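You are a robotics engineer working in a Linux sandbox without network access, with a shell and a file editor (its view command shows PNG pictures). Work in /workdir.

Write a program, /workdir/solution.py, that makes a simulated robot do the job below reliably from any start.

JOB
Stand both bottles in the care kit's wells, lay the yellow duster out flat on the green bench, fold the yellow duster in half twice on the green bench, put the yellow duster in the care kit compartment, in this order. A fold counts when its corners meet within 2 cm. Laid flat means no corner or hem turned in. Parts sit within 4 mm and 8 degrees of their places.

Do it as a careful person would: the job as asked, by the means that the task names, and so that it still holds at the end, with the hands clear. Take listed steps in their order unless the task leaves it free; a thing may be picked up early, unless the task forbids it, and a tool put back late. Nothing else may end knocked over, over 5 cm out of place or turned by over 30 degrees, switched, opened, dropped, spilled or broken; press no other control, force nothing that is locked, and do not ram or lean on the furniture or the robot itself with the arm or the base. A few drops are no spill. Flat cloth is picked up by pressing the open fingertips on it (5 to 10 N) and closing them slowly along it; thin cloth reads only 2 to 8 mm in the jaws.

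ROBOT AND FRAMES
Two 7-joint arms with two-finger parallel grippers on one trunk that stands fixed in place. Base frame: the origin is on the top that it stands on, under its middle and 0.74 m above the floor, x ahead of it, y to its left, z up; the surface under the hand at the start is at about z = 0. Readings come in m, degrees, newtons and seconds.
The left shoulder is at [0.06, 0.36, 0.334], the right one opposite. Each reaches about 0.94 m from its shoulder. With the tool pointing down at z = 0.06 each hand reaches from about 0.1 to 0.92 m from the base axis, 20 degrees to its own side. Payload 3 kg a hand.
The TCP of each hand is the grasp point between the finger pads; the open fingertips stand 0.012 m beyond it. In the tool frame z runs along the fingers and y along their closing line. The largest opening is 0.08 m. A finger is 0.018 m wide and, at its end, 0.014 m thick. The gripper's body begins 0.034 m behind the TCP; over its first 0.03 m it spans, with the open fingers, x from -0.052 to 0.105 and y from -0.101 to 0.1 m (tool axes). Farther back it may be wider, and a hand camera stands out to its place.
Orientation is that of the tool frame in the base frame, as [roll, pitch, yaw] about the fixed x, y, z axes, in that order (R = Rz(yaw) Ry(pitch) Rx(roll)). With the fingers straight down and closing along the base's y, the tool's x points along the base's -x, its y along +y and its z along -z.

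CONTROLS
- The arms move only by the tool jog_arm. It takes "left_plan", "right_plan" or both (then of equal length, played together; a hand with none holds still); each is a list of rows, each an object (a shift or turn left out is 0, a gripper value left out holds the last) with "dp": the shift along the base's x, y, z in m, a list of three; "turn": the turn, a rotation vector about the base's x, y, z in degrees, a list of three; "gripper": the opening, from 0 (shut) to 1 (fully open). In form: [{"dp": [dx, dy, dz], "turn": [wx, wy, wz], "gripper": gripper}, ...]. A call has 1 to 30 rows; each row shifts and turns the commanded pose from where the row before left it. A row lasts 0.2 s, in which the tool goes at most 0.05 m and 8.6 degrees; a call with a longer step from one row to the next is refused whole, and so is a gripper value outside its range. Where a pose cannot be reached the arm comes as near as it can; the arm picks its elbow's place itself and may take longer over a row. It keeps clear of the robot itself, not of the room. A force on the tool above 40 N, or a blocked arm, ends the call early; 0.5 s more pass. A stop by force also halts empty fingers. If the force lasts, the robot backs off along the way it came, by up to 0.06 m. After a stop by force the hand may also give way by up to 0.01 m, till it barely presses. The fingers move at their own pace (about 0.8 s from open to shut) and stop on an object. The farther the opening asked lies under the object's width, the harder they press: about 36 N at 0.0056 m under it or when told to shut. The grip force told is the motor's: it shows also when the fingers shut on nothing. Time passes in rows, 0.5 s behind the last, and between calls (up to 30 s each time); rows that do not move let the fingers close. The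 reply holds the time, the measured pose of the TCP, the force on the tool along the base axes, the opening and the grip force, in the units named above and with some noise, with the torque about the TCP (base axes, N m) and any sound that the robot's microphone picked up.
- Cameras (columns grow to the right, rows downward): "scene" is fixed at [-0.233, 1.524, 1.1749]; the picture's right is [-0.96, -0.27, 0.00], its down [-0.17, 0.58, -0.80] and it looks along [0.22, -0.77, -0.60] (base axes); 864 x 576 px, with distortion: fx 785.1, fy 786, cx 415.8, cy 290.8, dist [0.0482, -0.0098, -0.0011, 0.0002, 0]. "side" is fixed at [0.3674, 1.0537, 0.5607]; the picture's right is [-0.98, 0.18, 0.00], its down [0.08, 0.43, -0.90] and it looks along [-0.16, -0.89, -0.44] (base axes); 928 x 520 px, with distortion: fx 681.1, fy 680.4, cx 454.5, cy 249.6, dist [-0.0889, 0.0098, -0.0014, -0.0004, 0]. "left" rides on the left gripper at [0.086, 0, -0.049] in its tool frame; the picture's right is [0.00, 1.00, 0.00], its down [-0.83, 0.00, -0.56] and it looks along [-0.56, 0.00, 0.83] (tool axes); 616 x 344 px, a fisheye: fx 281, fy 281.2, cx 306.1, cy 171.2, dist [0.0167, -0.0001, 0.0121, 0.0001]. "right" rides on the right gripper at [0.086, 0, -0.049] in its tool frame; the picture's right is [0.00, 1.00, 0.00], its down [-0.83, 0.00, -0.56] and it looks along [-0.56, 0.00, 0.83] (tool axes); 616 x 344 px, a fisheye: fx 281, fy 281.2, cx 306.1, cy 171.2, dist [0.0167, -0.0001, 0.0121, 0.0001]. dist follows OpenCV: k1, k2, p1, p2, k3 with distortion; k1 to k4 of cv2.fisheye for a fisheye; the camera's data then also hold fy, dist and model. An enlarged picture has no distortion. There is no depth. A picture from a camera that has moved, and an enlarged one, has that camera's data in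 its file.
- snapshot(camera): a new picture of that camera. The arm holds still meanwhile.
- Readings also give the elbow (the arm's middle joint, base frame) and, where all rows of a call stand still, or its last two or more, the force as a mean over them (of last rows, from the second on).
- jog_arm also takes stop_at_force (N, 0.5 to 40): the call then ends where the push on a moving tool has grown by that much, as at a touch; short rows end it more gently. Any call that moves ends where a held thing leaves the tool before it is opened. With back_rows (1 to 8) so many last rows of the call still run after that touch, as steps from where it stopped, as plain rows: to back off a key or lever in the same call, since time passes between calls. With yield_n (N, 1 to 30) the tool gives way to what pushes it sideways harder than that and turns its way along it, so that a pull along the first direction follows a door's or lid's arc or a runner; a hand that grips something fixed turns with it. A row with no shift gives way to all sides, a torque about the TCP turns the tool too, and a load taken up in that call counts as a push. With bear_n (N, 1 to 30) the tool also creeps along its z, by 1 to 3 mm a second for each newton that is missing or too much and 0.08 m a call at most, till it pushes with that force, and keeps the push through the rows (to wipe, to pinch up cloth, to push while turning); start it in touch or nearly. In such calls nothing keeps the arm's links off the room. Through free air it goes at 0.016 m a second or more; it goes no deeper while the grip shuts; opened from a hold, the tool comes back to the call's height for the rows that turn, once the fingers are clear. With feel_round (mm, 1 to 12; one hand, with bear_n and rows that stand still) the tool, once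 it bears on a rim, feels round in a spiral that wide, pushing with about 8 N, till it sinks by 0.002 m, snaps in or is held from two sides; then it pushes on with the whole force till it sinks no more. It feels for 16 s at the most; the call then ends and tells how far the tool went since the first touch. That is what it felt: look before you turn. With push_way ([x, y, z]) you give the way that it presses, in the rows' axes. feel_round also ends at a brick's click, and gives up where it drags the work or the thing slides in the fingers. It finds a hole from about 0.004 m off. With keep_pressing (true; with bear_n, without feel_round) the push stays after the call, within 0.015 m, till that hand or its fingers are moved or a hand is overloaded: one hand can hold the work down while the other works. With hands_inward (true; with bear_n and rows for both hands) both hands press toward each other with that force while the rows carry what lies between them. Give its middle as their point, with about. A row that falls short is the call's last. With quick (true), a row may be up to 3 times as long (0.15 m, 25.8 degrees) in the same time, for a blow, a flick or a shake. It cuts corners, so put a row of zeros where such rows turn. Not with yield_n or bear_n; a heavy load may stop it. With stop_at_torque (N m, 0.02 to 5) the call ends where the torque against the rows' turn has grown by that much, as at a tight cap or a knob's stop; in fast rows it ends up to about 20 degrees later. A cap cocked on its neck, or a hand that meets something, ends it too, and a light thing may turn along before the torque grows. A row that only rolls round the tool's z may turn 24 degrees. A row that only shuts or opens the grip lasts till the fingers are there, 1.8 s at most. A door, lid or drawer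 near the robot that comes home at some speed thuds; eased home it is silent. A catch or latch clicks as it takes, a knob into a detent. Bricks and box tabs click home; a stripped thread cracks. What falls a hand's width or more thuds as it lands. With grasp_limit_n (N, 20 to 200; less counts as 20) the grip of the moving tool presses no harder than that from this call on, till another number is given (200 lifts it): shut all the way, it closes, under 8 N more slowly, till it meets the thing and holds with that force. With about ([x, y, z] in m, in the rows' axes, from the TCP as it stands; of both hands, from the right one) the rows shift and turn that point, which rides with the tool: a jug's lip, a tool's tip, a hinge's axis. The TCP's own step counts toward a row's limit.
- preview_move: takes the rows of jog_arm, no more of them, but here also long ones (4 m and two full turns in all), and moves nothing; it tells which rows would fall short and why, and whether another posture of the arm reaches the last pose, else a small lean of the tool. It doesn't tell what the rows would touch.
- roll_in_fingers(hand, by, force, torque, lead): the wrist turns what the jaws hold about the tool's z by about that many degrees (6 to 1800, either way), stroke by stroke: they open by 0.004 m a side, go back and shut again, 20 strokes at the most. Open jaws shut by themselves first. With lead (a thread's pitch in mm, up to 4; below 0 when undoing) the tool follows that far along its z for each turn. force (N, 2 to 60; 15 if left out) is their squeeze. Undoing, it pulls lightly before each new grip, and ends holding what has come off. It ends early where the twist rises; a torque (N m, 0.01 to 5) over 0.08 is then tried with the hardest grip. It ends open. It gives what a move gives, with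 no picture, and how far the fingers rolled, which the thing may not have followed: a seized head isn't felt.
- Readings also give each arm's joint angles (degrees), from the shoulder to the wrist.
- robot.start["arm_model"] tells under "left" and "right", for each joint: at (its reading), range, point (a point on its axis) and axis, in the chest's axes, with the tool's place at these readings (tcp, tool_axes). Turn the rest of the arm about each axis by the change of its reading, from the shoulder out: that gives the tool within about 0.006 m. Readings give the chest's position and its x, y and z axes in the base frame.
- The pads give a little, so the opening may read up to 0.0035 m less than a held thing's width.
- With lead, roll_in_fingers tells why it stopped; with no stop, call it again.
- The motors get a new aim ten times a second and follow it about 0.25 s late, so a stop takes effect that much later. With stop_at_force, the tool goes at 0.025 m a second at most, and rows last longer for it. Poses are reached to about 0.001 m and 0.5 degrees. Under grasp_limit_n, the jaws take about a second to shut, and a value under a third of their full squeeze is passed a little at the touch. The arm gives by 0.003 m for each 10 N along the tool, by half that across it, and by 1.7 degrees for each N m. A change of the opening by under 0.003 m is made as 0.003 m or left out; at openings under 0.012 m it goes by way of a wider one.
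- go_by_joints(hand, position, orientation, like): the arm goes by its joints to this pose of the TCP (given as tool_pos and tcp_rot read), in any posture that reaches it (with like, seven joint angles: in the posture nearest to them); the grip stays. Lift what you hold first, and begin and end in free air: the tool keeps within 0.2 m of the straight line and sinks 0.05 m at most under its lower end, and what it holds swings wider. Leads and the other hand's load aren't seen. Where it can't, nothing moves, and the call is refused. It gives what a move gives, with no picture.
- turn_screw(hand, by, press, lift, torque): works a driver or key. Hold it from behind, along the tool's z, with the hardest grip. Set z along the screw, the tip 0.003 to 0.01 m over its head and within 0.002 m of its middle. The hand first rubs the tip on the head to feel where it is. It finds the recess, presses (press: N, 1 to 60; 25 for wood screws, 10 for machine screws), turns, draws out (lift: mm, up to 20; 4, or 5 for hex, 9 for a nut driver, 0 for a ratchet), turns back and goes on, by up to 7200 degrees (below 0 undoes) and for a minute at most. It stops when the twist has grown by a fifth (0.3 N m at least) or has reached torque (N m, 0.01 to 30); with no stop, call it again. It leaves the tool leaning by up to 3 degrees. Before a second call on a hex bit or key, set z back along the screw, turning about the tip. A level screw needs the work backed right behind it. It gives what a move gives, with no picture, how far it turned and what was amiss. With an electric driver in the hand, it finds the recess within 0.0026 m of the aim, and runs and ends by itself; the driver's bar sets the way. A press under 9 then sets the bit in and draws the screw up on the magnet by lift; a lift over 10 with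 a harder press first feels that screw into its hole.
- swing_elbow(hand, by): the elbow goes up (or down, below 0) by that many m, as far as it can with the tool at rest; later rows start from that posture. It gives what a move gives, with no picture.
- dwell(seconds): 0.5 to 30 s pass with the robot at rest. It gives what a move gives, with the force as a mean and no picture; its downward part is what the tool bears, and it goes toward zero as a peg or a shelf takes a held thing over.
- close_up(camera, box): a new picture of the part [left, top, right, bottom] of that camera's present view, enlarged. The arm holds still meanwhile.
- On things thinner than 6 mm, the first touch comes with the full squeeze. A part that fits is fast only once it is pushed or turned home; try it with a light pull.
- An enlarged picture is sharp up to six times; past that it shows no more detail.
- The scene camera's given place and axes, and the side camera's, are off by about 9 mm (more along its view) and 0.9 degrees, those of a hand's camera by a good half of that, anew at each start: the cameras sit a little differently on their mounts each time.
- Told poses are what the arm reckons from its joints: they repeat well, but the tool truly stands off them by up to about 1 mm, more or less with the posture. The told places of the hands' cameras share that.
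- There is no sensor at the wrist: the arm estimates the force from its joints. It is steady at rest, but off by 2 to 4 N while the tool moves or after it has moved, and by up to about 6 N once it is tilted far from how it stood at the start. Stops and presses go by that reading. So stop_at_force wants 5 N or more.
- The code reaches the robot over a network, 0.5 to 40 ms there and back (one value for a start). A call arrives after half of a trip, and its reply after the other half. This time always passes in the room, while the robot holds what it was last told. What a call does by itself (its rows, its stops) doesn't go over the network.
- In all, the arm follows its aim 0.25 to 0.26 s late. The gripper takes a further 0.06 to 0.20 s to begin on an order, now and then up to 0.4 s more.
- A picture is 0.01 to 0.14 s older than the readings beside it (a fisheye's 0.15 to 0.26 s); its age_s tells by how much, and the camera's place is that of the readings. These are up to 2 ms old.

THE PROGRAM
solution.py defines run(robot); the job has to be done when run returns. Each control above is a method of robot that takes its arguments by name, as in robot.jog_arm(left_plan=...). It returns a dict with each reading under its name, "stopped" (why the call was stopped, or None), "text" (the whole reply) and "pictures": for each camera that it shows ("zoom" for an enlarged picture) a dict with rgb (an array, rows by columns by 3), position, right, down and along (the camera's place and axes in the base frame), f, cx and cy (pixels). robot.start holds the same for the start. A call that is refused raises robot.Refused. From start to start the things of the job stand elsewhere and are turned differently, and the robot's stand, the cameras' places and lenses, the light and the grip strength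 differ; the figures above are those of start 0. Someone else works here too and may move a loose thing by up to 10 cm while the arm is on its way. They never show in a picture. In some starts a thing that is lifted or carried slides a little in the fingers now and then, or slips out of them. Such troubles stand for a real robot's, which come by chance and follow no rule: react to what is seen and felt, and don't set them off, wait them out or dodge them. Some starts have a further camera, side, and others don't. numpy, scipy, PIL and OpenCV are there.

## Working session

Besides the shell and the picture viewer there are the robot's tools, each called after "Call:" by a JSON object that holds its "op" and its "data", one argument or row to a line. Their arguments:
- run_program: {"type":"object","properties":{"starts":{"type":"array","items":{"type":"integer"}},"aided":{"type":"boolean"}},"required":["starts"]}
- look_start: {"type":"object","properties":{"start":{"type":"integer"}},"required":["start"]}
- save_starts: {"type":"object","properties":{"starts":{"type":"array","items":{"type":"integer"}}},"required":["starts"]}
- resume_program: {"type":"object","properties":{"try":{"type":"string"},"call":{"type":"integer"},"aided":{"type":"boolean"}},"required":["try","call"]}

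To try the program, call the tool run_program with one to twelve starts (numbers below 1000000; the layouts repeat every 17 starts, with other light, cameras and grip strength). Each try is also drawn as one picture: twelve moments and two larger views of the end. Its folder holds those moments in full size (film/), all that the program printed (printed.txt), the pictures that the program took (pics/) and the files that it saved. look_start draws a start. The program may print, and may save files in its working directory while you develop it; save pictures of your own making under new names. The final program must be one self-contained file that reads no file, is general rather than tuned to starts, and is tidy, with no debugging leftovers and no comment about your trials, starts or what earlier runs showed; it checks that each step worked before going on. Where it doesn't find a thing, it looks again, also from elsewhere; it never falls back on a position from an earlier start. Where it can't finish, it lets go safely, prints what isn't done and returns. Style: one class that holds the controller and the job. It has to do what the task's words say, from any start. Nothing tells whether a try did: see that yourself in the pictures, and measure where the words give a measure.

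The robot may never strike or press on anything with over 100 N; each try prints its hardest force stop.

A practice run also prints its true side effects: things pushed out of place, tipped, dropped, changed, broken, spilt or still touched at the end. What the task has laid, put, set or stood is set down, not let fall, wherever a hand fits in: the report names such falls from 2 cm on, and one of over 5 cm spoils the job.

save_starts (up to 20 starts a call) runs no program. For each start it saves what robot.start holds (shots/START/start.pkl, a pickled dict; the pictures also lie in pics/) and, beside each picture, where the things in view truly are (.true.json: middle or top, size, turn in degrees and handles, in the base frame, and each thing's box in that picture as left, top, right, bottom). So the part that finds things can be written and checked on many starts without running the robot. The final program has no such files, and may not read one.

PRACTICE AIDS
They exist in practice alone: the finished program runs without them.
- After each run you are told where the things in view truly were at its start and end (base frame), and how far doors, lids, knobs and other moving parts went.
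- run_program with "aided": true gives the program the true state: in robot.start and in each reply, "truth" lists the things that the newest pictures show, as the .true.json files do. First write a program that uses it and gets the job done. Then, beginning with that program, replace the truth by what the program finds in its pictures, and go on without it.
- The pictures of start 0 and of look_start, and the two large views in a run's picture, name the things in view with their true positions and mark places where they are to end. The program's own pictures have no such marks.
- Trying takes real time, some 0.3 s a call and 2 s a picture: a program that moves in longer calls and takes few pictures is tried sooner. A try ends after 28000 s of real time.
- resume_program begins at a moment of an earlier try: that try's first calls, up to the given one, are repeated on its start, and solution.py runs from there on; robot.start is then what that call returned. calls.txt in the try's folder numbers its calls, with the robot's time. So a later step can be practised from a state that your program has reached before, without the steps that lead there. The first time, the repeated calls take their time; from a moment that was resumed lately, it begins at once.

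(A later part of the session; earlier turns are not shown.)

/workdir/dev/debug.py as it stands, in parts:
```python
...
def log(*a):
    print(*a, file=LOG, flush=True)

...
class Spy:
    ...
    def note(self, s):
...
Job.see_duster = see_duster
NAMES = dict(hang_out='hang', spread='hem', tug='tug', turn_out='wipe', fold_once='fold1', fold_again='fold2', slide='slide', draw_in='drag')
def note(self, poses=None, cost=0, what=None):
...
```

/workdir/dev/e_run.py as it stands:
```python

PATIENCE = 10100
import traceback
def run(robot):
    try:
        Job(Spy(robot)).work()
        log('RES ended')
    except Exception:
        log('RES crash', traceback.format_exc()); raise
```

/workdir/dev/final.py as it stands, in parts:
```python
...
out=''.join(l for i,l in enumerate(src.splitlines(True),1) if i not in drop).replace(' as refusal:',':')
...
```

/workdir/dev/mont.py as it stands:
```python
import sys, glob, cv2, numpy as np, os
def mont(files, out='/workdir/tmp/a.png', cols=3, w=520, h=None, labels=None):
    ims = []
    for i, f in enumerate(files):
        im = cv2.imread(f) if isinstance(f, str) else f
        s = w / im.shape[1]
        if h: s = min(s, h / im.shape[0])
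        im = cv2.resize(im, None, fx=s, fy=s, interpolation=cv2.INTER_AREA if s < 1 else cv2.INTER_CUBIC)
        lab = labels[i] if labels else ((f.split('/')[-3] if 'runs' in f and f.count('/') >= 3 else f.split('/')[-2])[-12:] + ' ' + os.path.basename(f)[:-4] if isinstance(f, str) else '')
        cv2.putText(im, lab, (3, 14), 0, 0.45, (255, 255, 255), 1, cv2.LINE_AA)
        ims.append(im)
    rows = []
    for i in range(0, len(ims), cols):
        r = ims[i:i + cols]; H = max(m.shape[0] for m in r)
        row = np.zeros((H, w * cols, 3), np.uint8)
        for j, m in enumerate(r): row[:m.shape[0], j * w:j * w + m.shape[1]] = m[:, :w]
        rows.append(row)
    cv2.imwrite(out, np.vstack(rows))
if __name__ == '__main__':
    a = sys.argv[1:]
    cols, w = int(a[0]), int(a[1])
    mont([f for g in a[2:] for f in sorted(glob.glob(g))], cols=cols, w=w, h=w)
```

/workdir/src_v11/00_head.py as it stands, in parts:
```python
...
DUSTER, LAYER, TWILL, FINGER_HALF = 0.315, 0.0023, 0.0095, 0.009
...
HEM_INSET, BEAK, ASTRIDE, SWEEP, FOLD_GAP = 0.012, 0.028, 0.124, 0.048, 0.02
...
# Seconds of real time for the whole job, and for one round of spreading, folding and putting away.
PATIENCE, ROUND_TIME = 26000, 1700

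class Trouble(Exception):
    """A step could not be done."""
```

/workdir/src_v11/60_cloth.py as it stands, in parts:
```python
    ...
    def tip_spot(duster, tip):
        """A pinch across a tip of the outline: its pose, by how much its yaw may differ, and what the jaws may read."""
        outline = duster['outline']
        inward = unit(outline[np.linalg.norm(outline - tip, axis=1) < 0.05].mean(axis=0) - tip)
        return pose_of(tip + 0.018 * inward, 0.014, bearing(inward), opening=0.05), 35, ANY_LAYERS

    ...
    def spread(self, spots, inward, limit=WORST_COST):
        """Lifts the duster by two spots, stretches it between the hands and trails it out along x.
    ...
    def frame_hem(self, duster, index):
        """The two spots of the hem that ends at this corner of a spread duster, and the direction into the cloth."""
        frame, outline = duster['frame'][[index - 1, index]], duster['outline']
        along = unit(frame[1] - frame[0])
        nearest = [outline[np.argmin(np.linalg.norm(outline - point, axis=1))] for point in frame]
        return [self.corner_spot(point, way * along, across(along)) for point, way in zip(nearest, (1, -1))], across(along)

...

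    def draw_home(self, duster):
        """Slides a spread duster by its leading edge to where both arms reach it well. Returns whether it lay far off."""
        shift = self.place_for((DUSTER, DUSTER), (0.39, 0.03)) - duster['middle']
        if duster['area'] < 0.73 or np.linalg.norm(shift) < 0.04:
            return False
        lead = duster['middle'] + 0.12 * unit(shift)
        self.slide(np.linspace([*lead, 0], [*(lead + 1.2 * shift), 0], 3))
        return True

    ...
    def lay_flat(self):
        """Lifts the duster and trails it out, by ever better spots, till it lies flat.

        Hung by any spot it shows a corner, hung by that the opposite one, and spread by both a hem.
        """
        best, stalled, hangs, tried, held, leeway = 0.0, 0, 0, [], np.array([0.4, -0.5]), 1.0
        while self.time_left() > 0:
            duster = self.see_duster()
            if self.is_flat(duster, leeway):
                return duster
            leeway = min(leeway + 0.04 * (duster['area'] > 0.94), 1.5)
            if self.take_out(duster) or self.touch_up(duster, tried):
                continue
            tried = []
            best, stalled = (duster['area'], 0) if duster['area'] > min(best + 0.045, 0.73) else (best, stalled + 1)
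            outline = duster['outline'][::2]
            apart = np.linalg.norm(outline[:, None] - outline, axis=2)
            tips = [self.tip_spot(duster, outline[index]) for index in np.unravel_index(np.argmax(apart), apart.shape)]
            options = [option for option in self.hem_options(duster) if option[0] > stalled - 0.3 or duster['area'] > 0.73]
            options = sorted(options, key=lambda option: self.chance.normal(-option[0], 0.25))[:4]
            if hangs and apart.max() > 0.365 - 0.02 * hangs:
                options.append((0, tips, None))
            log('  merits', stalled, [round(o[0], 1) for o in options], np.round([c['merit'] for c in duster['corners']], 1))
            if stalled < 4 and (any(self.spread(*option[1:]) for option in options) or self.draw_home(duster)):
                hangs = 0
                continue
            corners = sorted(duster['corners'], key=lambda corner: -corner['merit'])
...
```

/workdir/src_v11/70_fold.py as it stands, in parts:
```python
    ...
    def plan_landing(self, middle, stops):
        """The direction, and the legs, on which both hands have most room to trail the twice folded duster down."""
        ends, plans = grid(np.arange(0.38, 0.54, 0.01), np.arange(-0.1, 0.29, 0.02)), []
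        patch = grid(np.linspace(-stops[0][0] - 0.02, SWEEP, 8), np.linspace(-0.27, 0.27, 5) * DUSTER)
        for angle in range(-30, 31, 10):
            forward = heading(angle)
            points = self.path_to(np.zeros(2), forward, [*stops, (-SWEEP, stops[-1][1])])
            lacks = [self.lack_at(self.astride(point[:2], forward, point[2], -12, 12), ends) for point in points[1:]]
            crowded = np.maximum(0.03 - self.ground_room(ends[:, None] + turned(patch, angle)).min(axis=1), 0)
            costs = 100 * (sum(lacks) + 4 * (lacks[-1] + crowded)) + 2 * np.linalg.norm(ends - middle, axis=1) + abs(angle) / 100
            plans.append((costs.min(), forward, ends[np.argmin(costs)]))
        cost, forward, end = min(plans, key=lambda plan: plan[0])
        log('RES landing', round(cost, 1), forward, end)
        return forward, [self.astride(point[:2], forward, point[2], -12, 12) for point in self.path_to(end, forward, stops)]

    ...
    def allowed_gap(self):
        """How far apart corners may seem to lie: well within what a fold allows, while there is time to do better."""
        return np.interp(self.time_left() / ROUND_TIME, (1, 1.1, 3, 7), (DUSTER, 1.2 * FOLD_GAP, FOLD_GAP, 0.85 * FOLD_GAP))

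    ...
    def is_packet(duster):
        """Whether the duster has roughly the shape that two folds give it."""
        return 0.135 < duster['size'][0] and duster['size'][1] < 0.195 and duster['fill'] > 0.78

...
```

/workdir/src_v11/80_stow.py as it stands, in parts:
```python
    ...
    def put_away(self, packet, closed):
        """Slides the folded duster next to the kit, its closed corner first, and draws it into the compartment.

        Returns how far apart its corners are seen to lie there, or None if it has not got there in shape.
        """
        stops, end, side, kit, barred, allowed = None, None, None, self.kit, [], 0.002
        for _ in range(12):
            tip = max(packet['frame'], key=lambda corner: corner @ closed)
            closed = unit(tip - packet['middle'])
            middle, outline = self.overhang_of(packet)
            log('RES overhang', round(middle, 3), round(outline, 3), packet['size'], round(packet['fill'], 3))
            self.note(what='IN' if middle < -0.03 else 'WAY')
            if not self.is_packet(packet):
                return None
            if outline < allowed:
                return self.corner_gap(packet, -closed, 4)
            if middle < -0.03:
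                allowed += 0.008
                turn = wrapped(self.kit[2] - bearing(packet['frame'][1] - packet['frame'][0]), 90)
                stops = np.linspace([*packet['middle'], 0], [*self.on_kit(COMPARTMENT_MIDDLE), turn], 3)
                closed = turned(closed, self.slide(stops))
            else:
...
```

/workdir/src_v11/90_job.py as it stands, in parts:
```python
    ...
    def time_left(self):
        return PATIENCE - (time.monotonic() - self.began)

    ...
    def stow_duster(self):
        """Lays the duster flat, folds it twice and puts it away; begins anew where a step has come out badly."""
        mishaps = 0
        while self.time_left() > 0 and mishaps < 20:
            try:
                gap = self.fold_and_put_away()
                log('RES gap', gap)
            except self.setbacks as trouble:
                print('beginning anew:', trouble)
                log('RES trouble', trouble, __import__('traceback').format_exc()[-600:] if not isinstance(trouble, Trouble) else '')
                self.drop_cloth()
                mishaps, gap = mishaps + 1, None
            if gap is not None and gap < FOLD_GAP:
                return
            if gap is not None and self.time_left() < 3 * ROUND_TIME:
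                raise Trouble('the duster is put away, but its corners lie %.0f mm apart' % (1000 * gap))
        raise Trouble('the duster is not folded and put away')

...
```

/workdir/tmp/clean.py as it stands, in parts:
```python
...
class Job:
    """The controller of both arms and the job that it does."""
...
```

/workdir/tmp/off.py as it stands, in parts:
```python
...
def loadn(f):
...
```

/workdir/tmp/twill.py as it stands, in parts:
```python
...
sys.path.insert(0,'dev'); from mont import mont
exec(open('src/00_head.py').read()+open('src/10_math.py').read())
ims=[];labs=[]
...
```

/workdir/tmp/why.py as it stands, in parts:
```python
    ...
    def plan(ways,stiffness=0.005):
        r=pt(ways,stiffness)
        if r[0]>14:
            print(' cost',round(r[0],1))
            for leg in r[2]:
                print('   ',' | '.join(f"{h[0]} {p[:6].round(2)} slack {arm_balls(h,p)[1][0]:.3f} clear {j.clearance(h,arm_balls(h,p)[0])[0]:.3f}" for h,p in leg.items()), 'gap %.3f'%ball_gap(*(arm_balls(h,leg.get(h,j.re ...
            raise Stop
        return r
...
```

View /workdir/tmp/a.png

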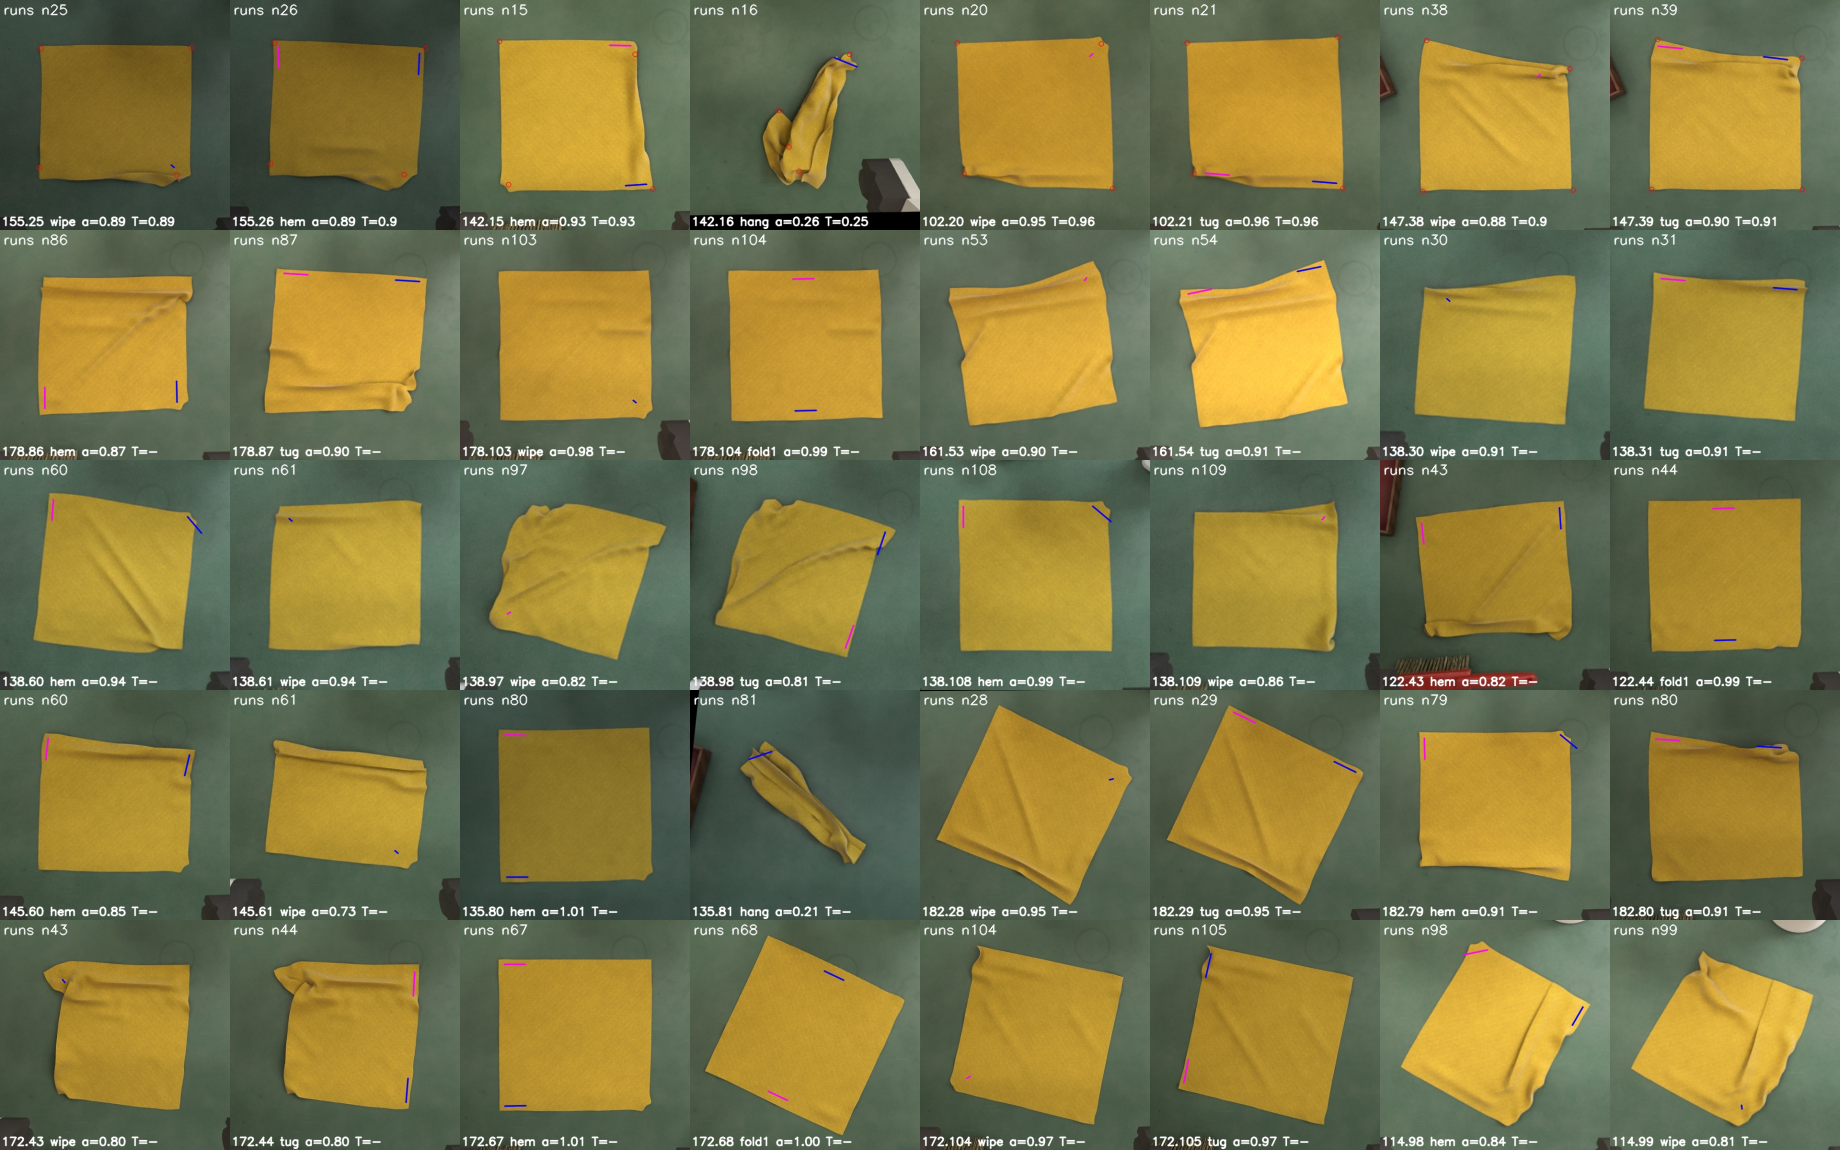

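```bash
cd /workdir; cat > tmp/ep2.py <<'E'
import re,glob,os,cv2,numpy as np,collections
R=collections.defaultdict(list)
for f in sorted(glob.glob('/workdir/runs/09[04]_start*/log.txt')):
    S=[];last=None
    for l in open(f,errors='ignore'):
        m=re.match(r'flat\? (\S+) \[(.*?)\] (\S+) \[(.*?)\] (\S+)',l)
        if m: last=[1000*float(x) for x in m[4].split()]
        m=re.match(r'RES note (\d+) (\w+) \S+ (\S+).*rt (\d+)',l)
        if m and m[2] in('hang','hem','tips','tug','wipe','fold1') and last: S.append((int(m[1]),m[2],float(m[3]),last))
    T=lambda s:any(9.4<x<16 for x in s[3])
    for i,s in enumerate(S[:-1]):
        if not(s[2]>0.84 and T(s) and max(s[3])<16 and s[1] in('hem','wipe')): continue
        prior=sum(T(x) and x[2]>0.78 for x in S[max(0,i-3):i])
        if prior<2: continue
        nxt=[x for x in S[i+1:] if x[2]>0.84][:1 if s[1]=='wipe' else 2]
        ok=not any(T(x) for x in nxt); kind='wipe'
        if s[1]=='hem':
            im=cv2.imread(f.replace('log.txt','n%02d.jpg'%s[0])).astype(int); b,g,r=im[...,0],im[...,1],im[...,2]
            line=(b>150)&(g<90); y=((r>b+45)&(g>b+30)|line).astype(np.uint8); y[445:]=0
            c=max(cv2.findContours(cv2.morphologyEx(y,cv2.MORPH_OPEN,np.ones((5,5))),0,1)[0],key=len)[:,0].astype(np.float32); B=cv2.boxPoints(cv2.minAreaRect(c))
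            k=np.argmax(np.linalg.norm(c[:,None]-B,axis=2).min(0)); P=np.argwhere(line)[:,::-1]; near=P[np.linalg.norm(P-B[k],axis=1)<75]
            kind='hem elsewhere'
            if len(near)>20:
                d=np.linalg.svd(near-near.mean(0))[2][0]; e=(B[k]-B.mean(0))/np.linalg.norm(B[k]-B.mean(0)); kind='hem at tuck '+('across' if abs(d@e)<0.5 else 'square')
        R[kind].append(ok)
for k,v in R.items(): print(k,sum(v),'/',len(v))
E
python3 tmp/ep2.py
for x in "518 92" "518 100" "523 70"; do set -- $x; echo == $x; grep -a -A22 "RES note $2 " runs/094_start$1/log.txt | grep -a -E "RES|touch|!!" | cut -c1-210 | head -7; done
for s in 518 519 525; do echo == $s; grep -a -E "kit score|RES note .* (F1|IN)" runs/094_start$s/log.txt | sed -E 's/.*kit score \S+ (\[[^]]*\]).*/\1/; s/RES note ([0-9]+) (\w+).*/n\1\2/' | tr -s ' ' | uniq | tr '\n' ' ' | cut -c1-900; echo; done
```

```text
wipe 13 / 133
hem elsewhere 9 / 79
hem at tuck square 4 / 21
hem at tuck across 3 / 8
== 518 92
RES note 92 fold2 0 0.505  call 1824 rt 7804
  !! stopped in row 7 (left hand): the force on the tool changed by as much as was asked; the commanded pose now lies on the row's line, as far along as the tool got [] q=[-2.5, 31.2, 35.9, 151.0, 17.9, -6.7, -
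  !! stopped in row 7 (right hand): the force on the tool changed by as much as was asked; the commanded pose now lies on the row's line, as far along as the tool got [] q=[-2.6, 31.2, 36.0, 151.0, 17.9, -6.7, 
touch {'left': np.float64(0.0032), 'right': np.float64(0.0037)}
RES pinch 0 {'left': (0.0029, 33.8, array([  0.403,   0.093, -88.177, -18.   ,   0.074])), 'right': (0.0041, 34.8, array([  0.407,  -0.031,  91.823, -18.   ,   0.074]))}
  !! stopped in row 1 (left hand): the force on the tool passed its limit at 40 N (the readings are from after the stop); the commanded pose is now the measured one [] q=[-2.6, 31.5, 36.0, 151.0, 17.6, -7.5, -7
== 518 100
RES note 100 fold2 0 0.505  call 1984 rt 8609
  !! stopped in row 1 (left hand): the arm was blocked (arm near the other arm); the commanded pose is now the measured one [] q=[-4.0, 28.9, 37.3, 150.7, 17.9, -3.8, -79.1] [37.5, 26.1, 9.9, 138.0, 68.5, 8.8, 
  !! stopped in row 7 (right hand): the force on the tool changed by as much as was asked (forearm on the other arm); the commanded pose now lies on the row's line, as far along as the tool got ['the right fore
touch {'left': np.float64(0.0163), 'right': np.float64(0.0035)}
RES note 101 F2 0 0.507  call 1996 rt 8633
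RES packet [0.164 0.321] 0.954 0.507
RES overhang 0.249 0.426 [0.164 0.321] 0.954
== 523 70
RES note 70 fold2 0 0.503  call 1301 rt 5597
  !! stopped in row 1 (left hand): the arm was blocked (arm near the other arm); the commanded pose is now the measured one [] q=[-4.6, 28.6, 37.8, 151.8, 17.4, -4.2, -78.2] [36.9, 26.3, 11.2, 138.2, 68.8, 8.3,
  !! stopped in row 4 (left hand): the arm was blocked (arm near the other arm); the commanded pose is now the measured one [] q=[-4.6, 28.6, 37.8, 151.8, 17.4, -4.2, -78.2] [36.0, 27.8, 12.3, 137.3, 70.6, 7.4,
touch {'left': np.float64(0.0159), 'right': np.float64(0.0078)}
RES note 71 F2 0 0.505  call 1313 rt 5631
RES packet [0.164 0.321] 0.951 0.505
== 518
[ 0.304 -0.424 30. ] [ 0.304 -0.428 30.18 ] [ 0.3 -0.42 29.86] [ 0.304 -0.424 30.46 ] n9F1 [ 0.304 -0.424 30.06 ] n25F1 [ 0.304 -0.424 29.98 ] n67F1 [ 0.304 -0.424 29.86 ] n91F1 [ 0.304 -0.424 29.8 ] n99F1 [ 0.304 -0.424 30.02 ] n112F1 [ 0.304 -0.424 29.96 ] [ 0.304 -0.428 29.86 ] [ 0.324 -0.464 23.72 ] n119IN [ 0.328 -0.464 24.02 ] 

== 519
[ 0.296 -0.388 -105. ] [ 0.292 -0.392 -105.54 ] [ 0.296 -0.392 -106.02 ] [ 0.292 -0.388 -105.76 ] n14F1 [ 0.296 -0.388 -105.64 ] n98F1 [ 0.292 -0.4 -105.42 ] [ 0.292 -0.404 -105.12 ] [ 0.292 -0.404 -104.88 ] n105IN [ 0.292 -0.404 -105.46 ] n107IN 

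== 525
[ 0.432 -0.18 -96. ] [ 0.432 -0.18 -95.04 ] [ 0.432 -0.18 -95.1 ] [ 0.432 -0.18 -95.12 ] n11F1 [ 0.432 -0.18 -95.62 ] n23F1 [ 0.432 -0.18 -95.5 ] n42F1 [ 0.432 -0.18 -95.36 ] n107F1 [ 0.44 -0.248 -98.46 ] [ 0.44 -0.252 -98.34 ] [ 0.44 -0.252 -98.4 ] n114IN [ 0.44 -0.252 -97.98 ] n122F1 [ 0.44 -0.252 -98. ] 
```

```bash
cd /workdir; p(){ sed -n "/RES note $2 /,/RES note $3 /p" runs/094_start$1/log.txt | grep -a -E "RES (note|landing|entry|preview|refused|travel|pinch)|!!|kit score|F=\[[^]]*[0-9][0-9]\." | grep -a -v "as much as was asked" | cut -c1-190 | head -${4:-16}; }; echo 525; p 525 107 110; echo 518; p 518 115 119 22; echo 519; p 519 99 101 8
```

```text
525
RES note 107 F1 0 0.502  call 1941 rt 8755
RES landing 0.5 [ 0.866 -0.5  ] [0.49 0.18]
RES note 108 fold2 0 0.502  call 1945 rt 8764
  #1952 jog_arm rt=8791 t=3421.6 | l1 [0.4182, 0.1921, 0.0162] F=[2.5, 1.2, 11.1] o=0.074 g=0.2 | r1 [0.4202, 0.0686, 0.0171] F=[1.9, 1.4, 8.1] o=0.074 g=0.1
  #1953 jog_arm rt=8828 t=3429.7 | l4 [0.4187, 0.1914, 0.0164] F=[5.9, -3.0, 12.1] o=0.0061 g=9.7 | r4 [0.4202, 0.0692, 0.0172] F=[1.6, 2.2, 9.3] o=0.0048 g=8.8
  #1954 jog_arm rt=8833 t=3431.0 | l4 [0.4182, 0.1915, 0.0162] F=[5.5, -2.8, 10.0] o=0.0039 g=41.9 | r4 [0.4197, 0.0694, 0.0174] F=[1.7, 1.9, 5.4] o=0.0046 g=7.9
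RES pinch 0 {'left': (0.0039, 41.7, array([  0.418,   0.192, -89.025, -18.   ,   0.074])), 'right': (0.0044, 7.3, array([  0.42 ,   0.068,  90.975, -18.   ,   0.074]))}
RES note 109 F2 0 0.246  call 1967 rt 8922
RES note 110 WAY 0 0.246  call 1967 rt 8922
518
RES note 115 WAY 0 0.253  call 2196 rt 9435
   kit score 0.12006771814385797 [ 0.304 -0.424 29.96 ] [(array([ 0.309, -0.427, 29.78 ]), np.float32(0.37672037)), (array([ 0.307, -0.422, 29.86 ]), np.float32(0.41805163))]
RES entry 16.7 (array([ 0.27 , -0.528]), 60) 2 ['right']
RES note 116 slide 2.0 0.253  call 2203 rt 9446
RES note 117 WAY 0 0.252  call 2212 rt 9484
   kit score 0.11996287304776329 [ 0.304 -0.428 29.86 ] [(array([ 0.309, -0.429, 29.68 ]), np.float32(0.379323)), (array([ 0.307, -0.425, 29.72 ]), np.float32(0.41803664))]
RES note 118 drag 10.6 0.252  call 2217 rt 9491
  !! stopped in row 5 (right hand): the force on the tool passed its limit at 40 N (the readings are from after the stop); the commanded pose is now the measured one [] q=[2.1, -10.6, -3.2, 
RES pinch 0 {'right': (0.0029, 34.1, array([ 0.268, -0.186, 89.577, 20.   ,  0.078]))}
   kit score 0.08154998758579757 [ 0.324 -0.464 23.72 ] [(array([ 0.33 , -0.462, 24.02 ]), np.float32(0.3574296))]
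RES note 119 IN 0 0.226  call 2226 rt 9567
519
RES note 99 fold2 0 0.501  call 1911 rt 8583
  #1918 jog_arm rt=8617 t=3296.9 | l1 [0.4072, 0.0905, 0.0159] F=[-0.2, -2.4, 10.0] o=0.0739 g=0.0 | r1 [0.406, -0.0338, 0.0167] F=[-0.7, -1.7, 8.9] o=0.0739 g=0.0
  #1919 jog_arm rt=8652 t=3304.7 | l4 [0.4071, 0.0901, 0.016] F=[-2.3, -3.3, 4.7] o=0.0046 g=4.9 | r4 [0.4066, -0.0329, 0.0165] F=[-3.3, -1.0, 20.8] o=0.0054 g=4.7
RES pinch 0 {'left': (0.0045, 4.5, array([  0.406,   0.09 , -90.168, -18.   ,   0.074])), 'right': (0.0053, 4.4, array([  0.406,  -0.034,  89.832, -18.   ,   0.074]))}
RES note 100 F2 0 0.255  call 1932 rt 8741
RES note 101 WAY 0 0.255  call 1932 rt 8741
```

```bash
cd /workdir; python3 dev/mont.py 6 300 'runs/094_start525/n10[6-9].jpg' 'runs/094_start525/n11[0-1].jpg' 'runs/094_start518/n11[4-9].jpg' 'runs/094_start510/n4[6-9].jpg' 'runs/094_start510/n5[0-4].jpg' 'runs/094_start526/n4[2-9].jpg' > /dev/null
```

```text
(no output)
```

View /workdir/tmp/a.png

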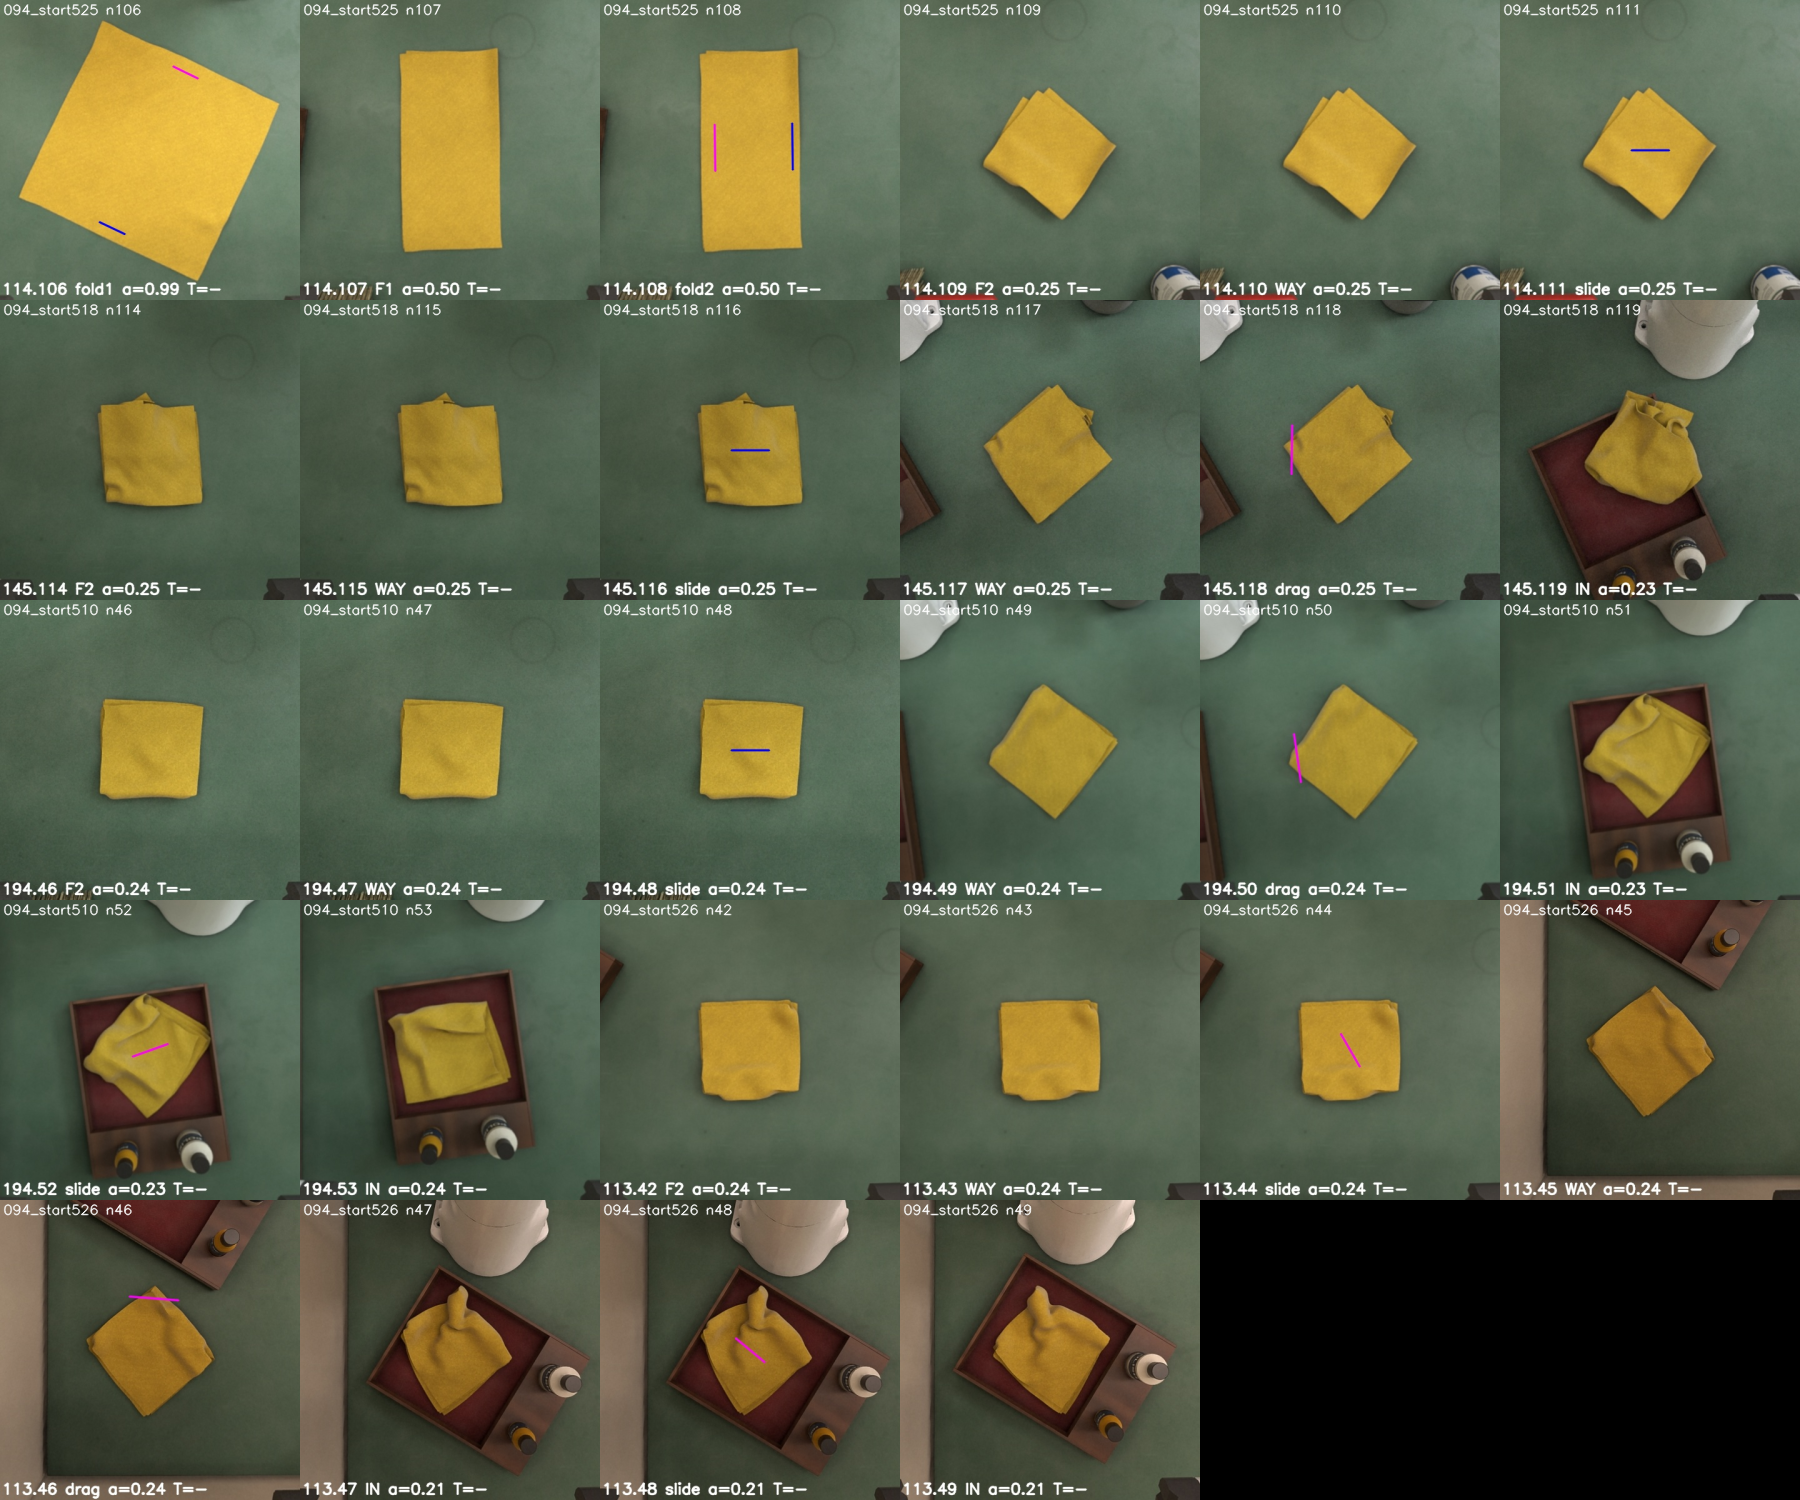

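```bash
cd /workdir; python3 - <<'E'
def sub(f,a,b):
    s=open(f).read(); assert s.count(a)==1,(f,a,s.count(a)); open(f,'w').write(s.replace(a,b))
c='src/60_cloth.py'
sub(c,'''    def draw_home(self, duster):''','''    def untuck(self, duster):
        """Spreads the duster anew with one pinch across its tucked corner. Returns whether that was tried."""
        index, outline = np.argmax(duster['missing']), duster['outline']
        tip = outline[np.argmin(np.linalg.norm(outline - duster['quad'][index], axis=1))]
        for side in self.chance.permutation(2):
            spots, inward = self.frame_hem(duster, (index + 1 - side) % 4)
            spots[side] = self.tip_spot(duster, tip)
            if self.spread(spots, inward):
                return True
        return False

    def draw_home(self, duster):''')
sub(c,"best, stalled, hangs, tried, held, leeway = 0.0, 0, 0, [], np.array([0.4, -0.5]), 1.0","best, stalled, hangs, tucks, tried, held, leeway = 0.0, 0, 0, 0, [], np.array([0.4, -0.5]), 1.0")
sub(c,'''            tried = []
            best, stalled =''','''            tried = []
            if duster['area'] > 0.84 and 0.009 < duster['missing'].max() < 0.016:
                tucks += 1
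                if tucks > 2 and tucks % 3 != 2 and self.untuck(duster):
                    continue
            best, stalled =''')
f='src/70_fold.py'
sub(f,'''        """How far apart corners may seem to lie: well within what a fold allows, while there is time to do better."""
        return np.interp(self.time_left() / ROUND_TIME, (1, 1.1, 3, 7), (DUSTER, 1.2 * FOLD_GAP, FOLD_GAP, 0.85 * FOLD_GAP))''',
'''        """How far apart corners may seem to lie: what a fold allows, and more as the time to do better runs out."""
        return np.interp(self.time_left() / ROUND_TIME, (1, 1.1, 7), (DUSTER, 1.2 * FOLD_GAP, FOLD_GAP))''')
sub(f,"        cost, forward, end = min(plans, key=lambda plan: plan[0])\n        log('RES landing', round(cost, 1), forward, end)","        _, forward, end = min(plans, key=lambda plan: plan[0])\n        log('RES landing', forward, end)")
s='src/80_stow.py'
sub(s,'''            if not self.is_packet(packet):
                return None''','''            if not self.is_packet(packet):
                return DUSTER if middle < -0.03 else None''')
sub(s,"or None if it has not got there in shape.","or None if it has not got there.")
j='src/90_job.py'
sub(j,'''            if gap is not None and self.time_left() < 3 * ROUND_TIME:
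                raise Trouble('the duster is put away, but its corners lie %.0f mm apart' % (1000 * gap))''',
'''            if gap is not None and self.time_left() < (4 if gap < 1.25 * FOLD_GAP else 2) * ROUND_TIME:
                raise Trouble('the duster is in the compartment, but its corners are not seen to meet within 2 cm')''')
sub('src/00_head.py',"PATIENCE, ROUND_TIME = 26000, 1700","PATIENCE, ROUND_TIME = 26000, 2100")
E
sed -i "s/NAMES = dict(hang_out/NAMES = dict(untuck='untuck', hang_out/" dev/debug.py
dev/build.sh dev/e_run.py
cat > tmp/chk3.py <<'E'
from off import *
solution.log=lambda *a:None
def approach(self,plans,limit,checked=1):
    for cost,index,legs in itertools.islice(plans,1):
        print('   ',round(cost,1),limit,[np.round(p[[0,1,3,6]],3) for p in legs[0].values()]); self.note(legs[0],cost,what='untuck')
    return None,None
Job.approach=approach
for i,f in enumerate(('519/n35','519/n53','519/n67','519/n32','523/n67','525/n80')):
    j,du,d=loadn('/workdir/runs/094_start%s.pkl'%f); j.count=2*i; print(f,du['missing']); j.untuck(du)
E
cd tmp; rm -f n??.jpg; timeout 100 python3 chk3.py; cd ..; python3 dev/mont.py 6 260 'tmp/n??.jpg' >/dev/null; python3 dev/final.py tmp/clean.py; awk 'length>120{print FNR": "$0}' tmp/clean.py
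```

```text
2134 solution.py
519/n35 [0.002 0.002 0.012 0.004]
    4.4 14.0 [array([  0.509,  -0.115, -36.949,   0.05 ]), array([  0.482,   0.165, -87.769,   0.044])]
    6.4 14.0 [array([ 0.225, -0.113,  2.231,  0.044]), array([  0.509,  -0.115, 143.051,   0.05 ])]
519/n53 [0.001 0.014 0.004 0.003]
    4.1 14.0 [array([  0.544,  -0.121, -43.457,   0.05 ]), array([  0.534,   0.159, -91.399,   0.044])]
    6.7 14.0 [array([ 0.263, -0.102, -1.399,  0.044]), array([  0.544,  -0.121, 136.543,   0.05 ])]
519/n67 [0.001 0.002 0.003 0.012]
    6.3 14.0 [array([   0.544,    0.161, -129.667,    0.05 ]), array([0.263, 0.148, 0.2  , 0.044])]
    9.0 14.0 [array([ 0.536, -0.12 , 90.2  ,  0.044]), array([ 0.544,  0.161, 15.333,  0.05 ])]
519/n32 [0.002 0.011 0.003 0.002]
    4.9 14.0 [array([  0.408,  -0.192, -35.912,   0.05 ]), array([   0.514,    0.069, -114.413,    0.044])]
    7.5 14.0 [array([  0.157,  -0.064, -24.413,   0.044]), array([  0.408,  -0.192, 109.088,   0.05 ])]
523/n67 [0.002 0.001 0.002 0.011]
    5.3 14.0 [array([   0.545,    0.154, -123.449,    0.05 ]), array([0.263, 0.14 , 0.275, 0.044])]
    10.8 14.0 [array([ 0.532, -0.132, 90.275,  0.044]), array([ 0.545,  0.154, 21.551,  0.05 ])]
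525/n80 [0.    0.001 0.012 0.004]
    11.8 14.0 [array([  0.552,   0.215, 186.707,   0.05 ]), array([  0.319,   0.368, -36.807,   0.044])]
    6.1 14.0 [array([ 0.372, -0.002, 53.193,  0.044]), array([0.552, 0.215, 6.707, 0.05 ])]
2014 lines; over 120: 53 max 132
44: SURVEY = ((0.42, 0.33, 0.4, 0, 15, 0), (0.45, 0.22, 0.33, -65, 25, 0), (0.4, 0.36, 0.3, 35, 5, 0), (0.44, 0.2, 0.36, 0, 18, 12))
54:     'yellow oil bottle': dict(radius=0.015, height=0.098, waist=0.062, label=(0.029, 0.0635), well=(0.1, -0.048), white=False),
55:     'white polish bottle': dict(radius=0.02, height=0.113, waist=0.076, label=(0.0425, 0.0765), well=(0.1, 0.047), white=True)}
357:                 done = np.argmin([sum(np.linalg.norm((stop[hand] - self.aim[hand])[:3]) for hand in hands) for stop in part])
390:             balls = np.concatenate([balls, self.load[hand] + np.pad(poses[:, None, :3], ((0, 0), (0, 0), (0, 1)))], axis=1)
410:             clear[:, :2] = np.maximum(clear[:, :2], (COMPARTMENT_HALF - inside).min(axis=(1, 2))[:, None] - radius[:, :2])
450:             turn = Rotation.from_rotvec(np.outer(model['at'][index] - joints[:, index], unit(model['axis'][index])), degrees=True)
472:         poses += [changed((here + goal) / 2, z=0.3, pitch=0, roll=0), changed(self.resting(hand), yaw=goal[3], pitch=0), goal]
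544:         return self.move({hand: pose for hand, pose in poses.items() if not np.allclose(pose, self.aim[hand], atol=1e-3)})
551:         return {hand: changed(pose, pose[:2] + SIDE[hand] * away, max(pose[2], TRAVEL_HEIGHT)) for hand, pose in poses.items()}
788:         votes = sum(top_view(view, view['red'] > 0.66, MAP_ORIGIN, MAP_SHAPE, MAP_CELL, HANDLE_HEIGHT) for view in views)
816:             levels = [top_view(view, 1.0 * (red | wood) - view['bench'], MAP_ORIGIN, shape, cell, z) for z in (0, KIT_TOP)]
830:             scores = sum(cv2.filter2D(np.clip(image, -1, 1), -1, kernel) for image, kernel in zip((body, floor), kernels))
859:             points = [raised(bottle['well'] + ring * (bottle['radius'] + 0.001), KIT_TOP) for bottle in BOTTLES.values()]
944:             for size, low, high in ((radius, 0.03, top - CAP_HEIGHT - SHOULDER_HEIGHT), (CAP_RADIUS, top - CAP_HEIGHT, top)):
968:                 self.move({hand: pose_of((x, side * y), z, side * yaw, pitch, side * roll) for hand, side in SIDE.items()},
1074:             lack = np.maximum(0.011 - np.minimum(self.margins(hand, poses), self.margins(hand, changed(poses, z=seated))), 0)
1095:         for flip, lean, turn, place in itertools.product(range(-360, 361, 180), (0, 15, 30), range(-180, 181, 30), places):
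1106:             plans += [(costs[index], index, [{hand: pose} for pose in tracks[index]]) for index in np.argsort(costs)[:40:10]]
1170:             if np.linalg.norm(last - well) < 0.02 and self.stands_in_well(name, self.picture(hand, raised(well, 0.07), 260)):
1228:             bands = [local[(np.abs(local[:, 1 - axis] - 0.035) < 0.02) & (local[:, axis] < 0.04), axis] for axis in (0, 1)]
1238:                     relief=np.abs(blurred(light, 1.5) - blurred(light, 9)).max(), corners=self.corners_of(view, outline))
1313:         """The middle of a free patch of bench of this size (along x and y), as little beside the wished one as can be."""
1384:             low, high = self.leaned({hand: [changed(self.aim[hand], z=z) for z in (0.024, TRAVEL_HEIGHT)] for hand in hands})
1409:         return [(travel, length + 0.05), (travel, length + 0.015), (travel - 0.09, length - 0.03), (0.33 * travel, 0.45 * length)]
1418:         return self.leaned({hand: [changed(leg[hand], xy=(leg[LEFT][:2] + leg[RIGHT][:2] + SIDE[hand] * apart * unit(line)) / 2)
1444:         paths = [self.path_to(end, unit(end - middle), self.glide(0.4, 0.5) + [(0.03, 0.05), (0, 0.012)]) for end in ends]
1510:             ways.append((cost, [np.array([pose_of(point - gone * across(along), 0.014, bearing(along) - 90, opening=0.05)
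1532:             return corner['merit'] + corner['hems'][side] - spread_out * np.percentile(self.shading_at(duster, patch), 97) / 0.03
1545:             spot, merit = self.corner_spot(corner['point'], along, corner['sides'][1 - side], layers), merit_of(corner, side)
1551:                 options.append((merit - 9 * abs(length - 0.29) - spread_out, [spot, self.tip_spot(duster, end)], inward))
1562:         return [self.corner_spot(point, way * along, across(along)) for point, way in zip(nearest, (1, -1))], across(along)
1571:             self.move(*({hand: tipped(changed(pose, pose[:2] + forward * (opening - openings[0]) / 2, opening=opening), forward,
1582:         """Mends a nearly flat duster by a means that isn't yet in the list of those tried. Returns whether there was one.
1613:         """Slides a spread duster by its leading edge to where both arms reach it well. Returns whether it lay far off."""
1650:             options = [option for option in self.hem_options(duster) if option[0] > stalled - 0.3 or duster['area'] > 0.73]
1661:             ends = map(self.hang_out, spots + [self.tip_spot(duster, point) for point in self.chance.choice(outline, 6)])
1670:         """Stops on which two halves that hang this long are trailed down briskly, so that their hems don't turn under."""
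1688:         return {hand: tipped(pose_of(middle + SIDE[hand] * ASTRIDE / 2 * across(forward), z, bearing(forward) - 90 * SIDE[hand],
1720:                 near_kit = np.maximum(0.04 - self.off_kit(path[0][:2] + np.outer(np.linspace(-0.5, 0.5, 9), [DUSTER, 0])), 0)
1722:                 cost = abs(turn) / 60 + 100 * near_kit.max() + 4 * (beneath @ self.laid < 0) + 12 * (turned(beneath, turn)[0] < 0)
1728:         if self.pinch(legs[0], 0.016) and self.move(*shut(legs[1:3]), step=0.012) and self.move(*shut(legs[3:5]), step=0.025):
1731:             self.trail_down(legs, courses[index], ((0.008, 0, 0.02), (0.018, 0, 0.04), (0.028, 0, 0.056), (0.04, 0.003, 0.056)))
1744:             costs = 100 * (sum(lacks) + 4 * (lacks[-1] + crowded)) + 2 * np.linalg.norm(ends - middle, axis=1) + abs(angle) / 100
1747:         return forward, [self.astride(point[:2], forward, point[2], -12, 12) for point in self.path_to(end, forward, stops)]
1762:         low, high = ({hand: changed(pose, z=z, opening=0.0) for hand, pose in poses.items()} for z in (0.11, legs[0][LEFT][2]))
1771:         """How far apart the corners of so many layers lie, seen from close by, at the duster's corner in this direction.
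1822:             spots = [self.corner_spot(point + 0.008 * (way * along + inward), way * along, inward, ONE_LAYER, NARROW_PINCH)
1874:         diamond = np.concatenate([diamond + (np.roll(diamond, 1, axis=0) - diamond) * share for share in (0, 0.25, 0.5, 0.75)])
1878:         passing = min(abs((bottle['well'] - middle) @ across(outward)) - bottle['radius'] for bottle in BOTTLES.values())
1889:             pose_of(xy, z, bearing(forward) + twist * share, opening=0.078 if z < 0.02 else 0.03) for xy, z, share in stops])], [0])
1913:         """Takes the folded duster by its closed corner and draws it into the compartment. Returns whether it was tried."""
1949:                          and closed @ unit(end - tip) > 0.93 and np.linalg.norm(packet['middle'] - stops[-1, :2]) < 0.03)
```

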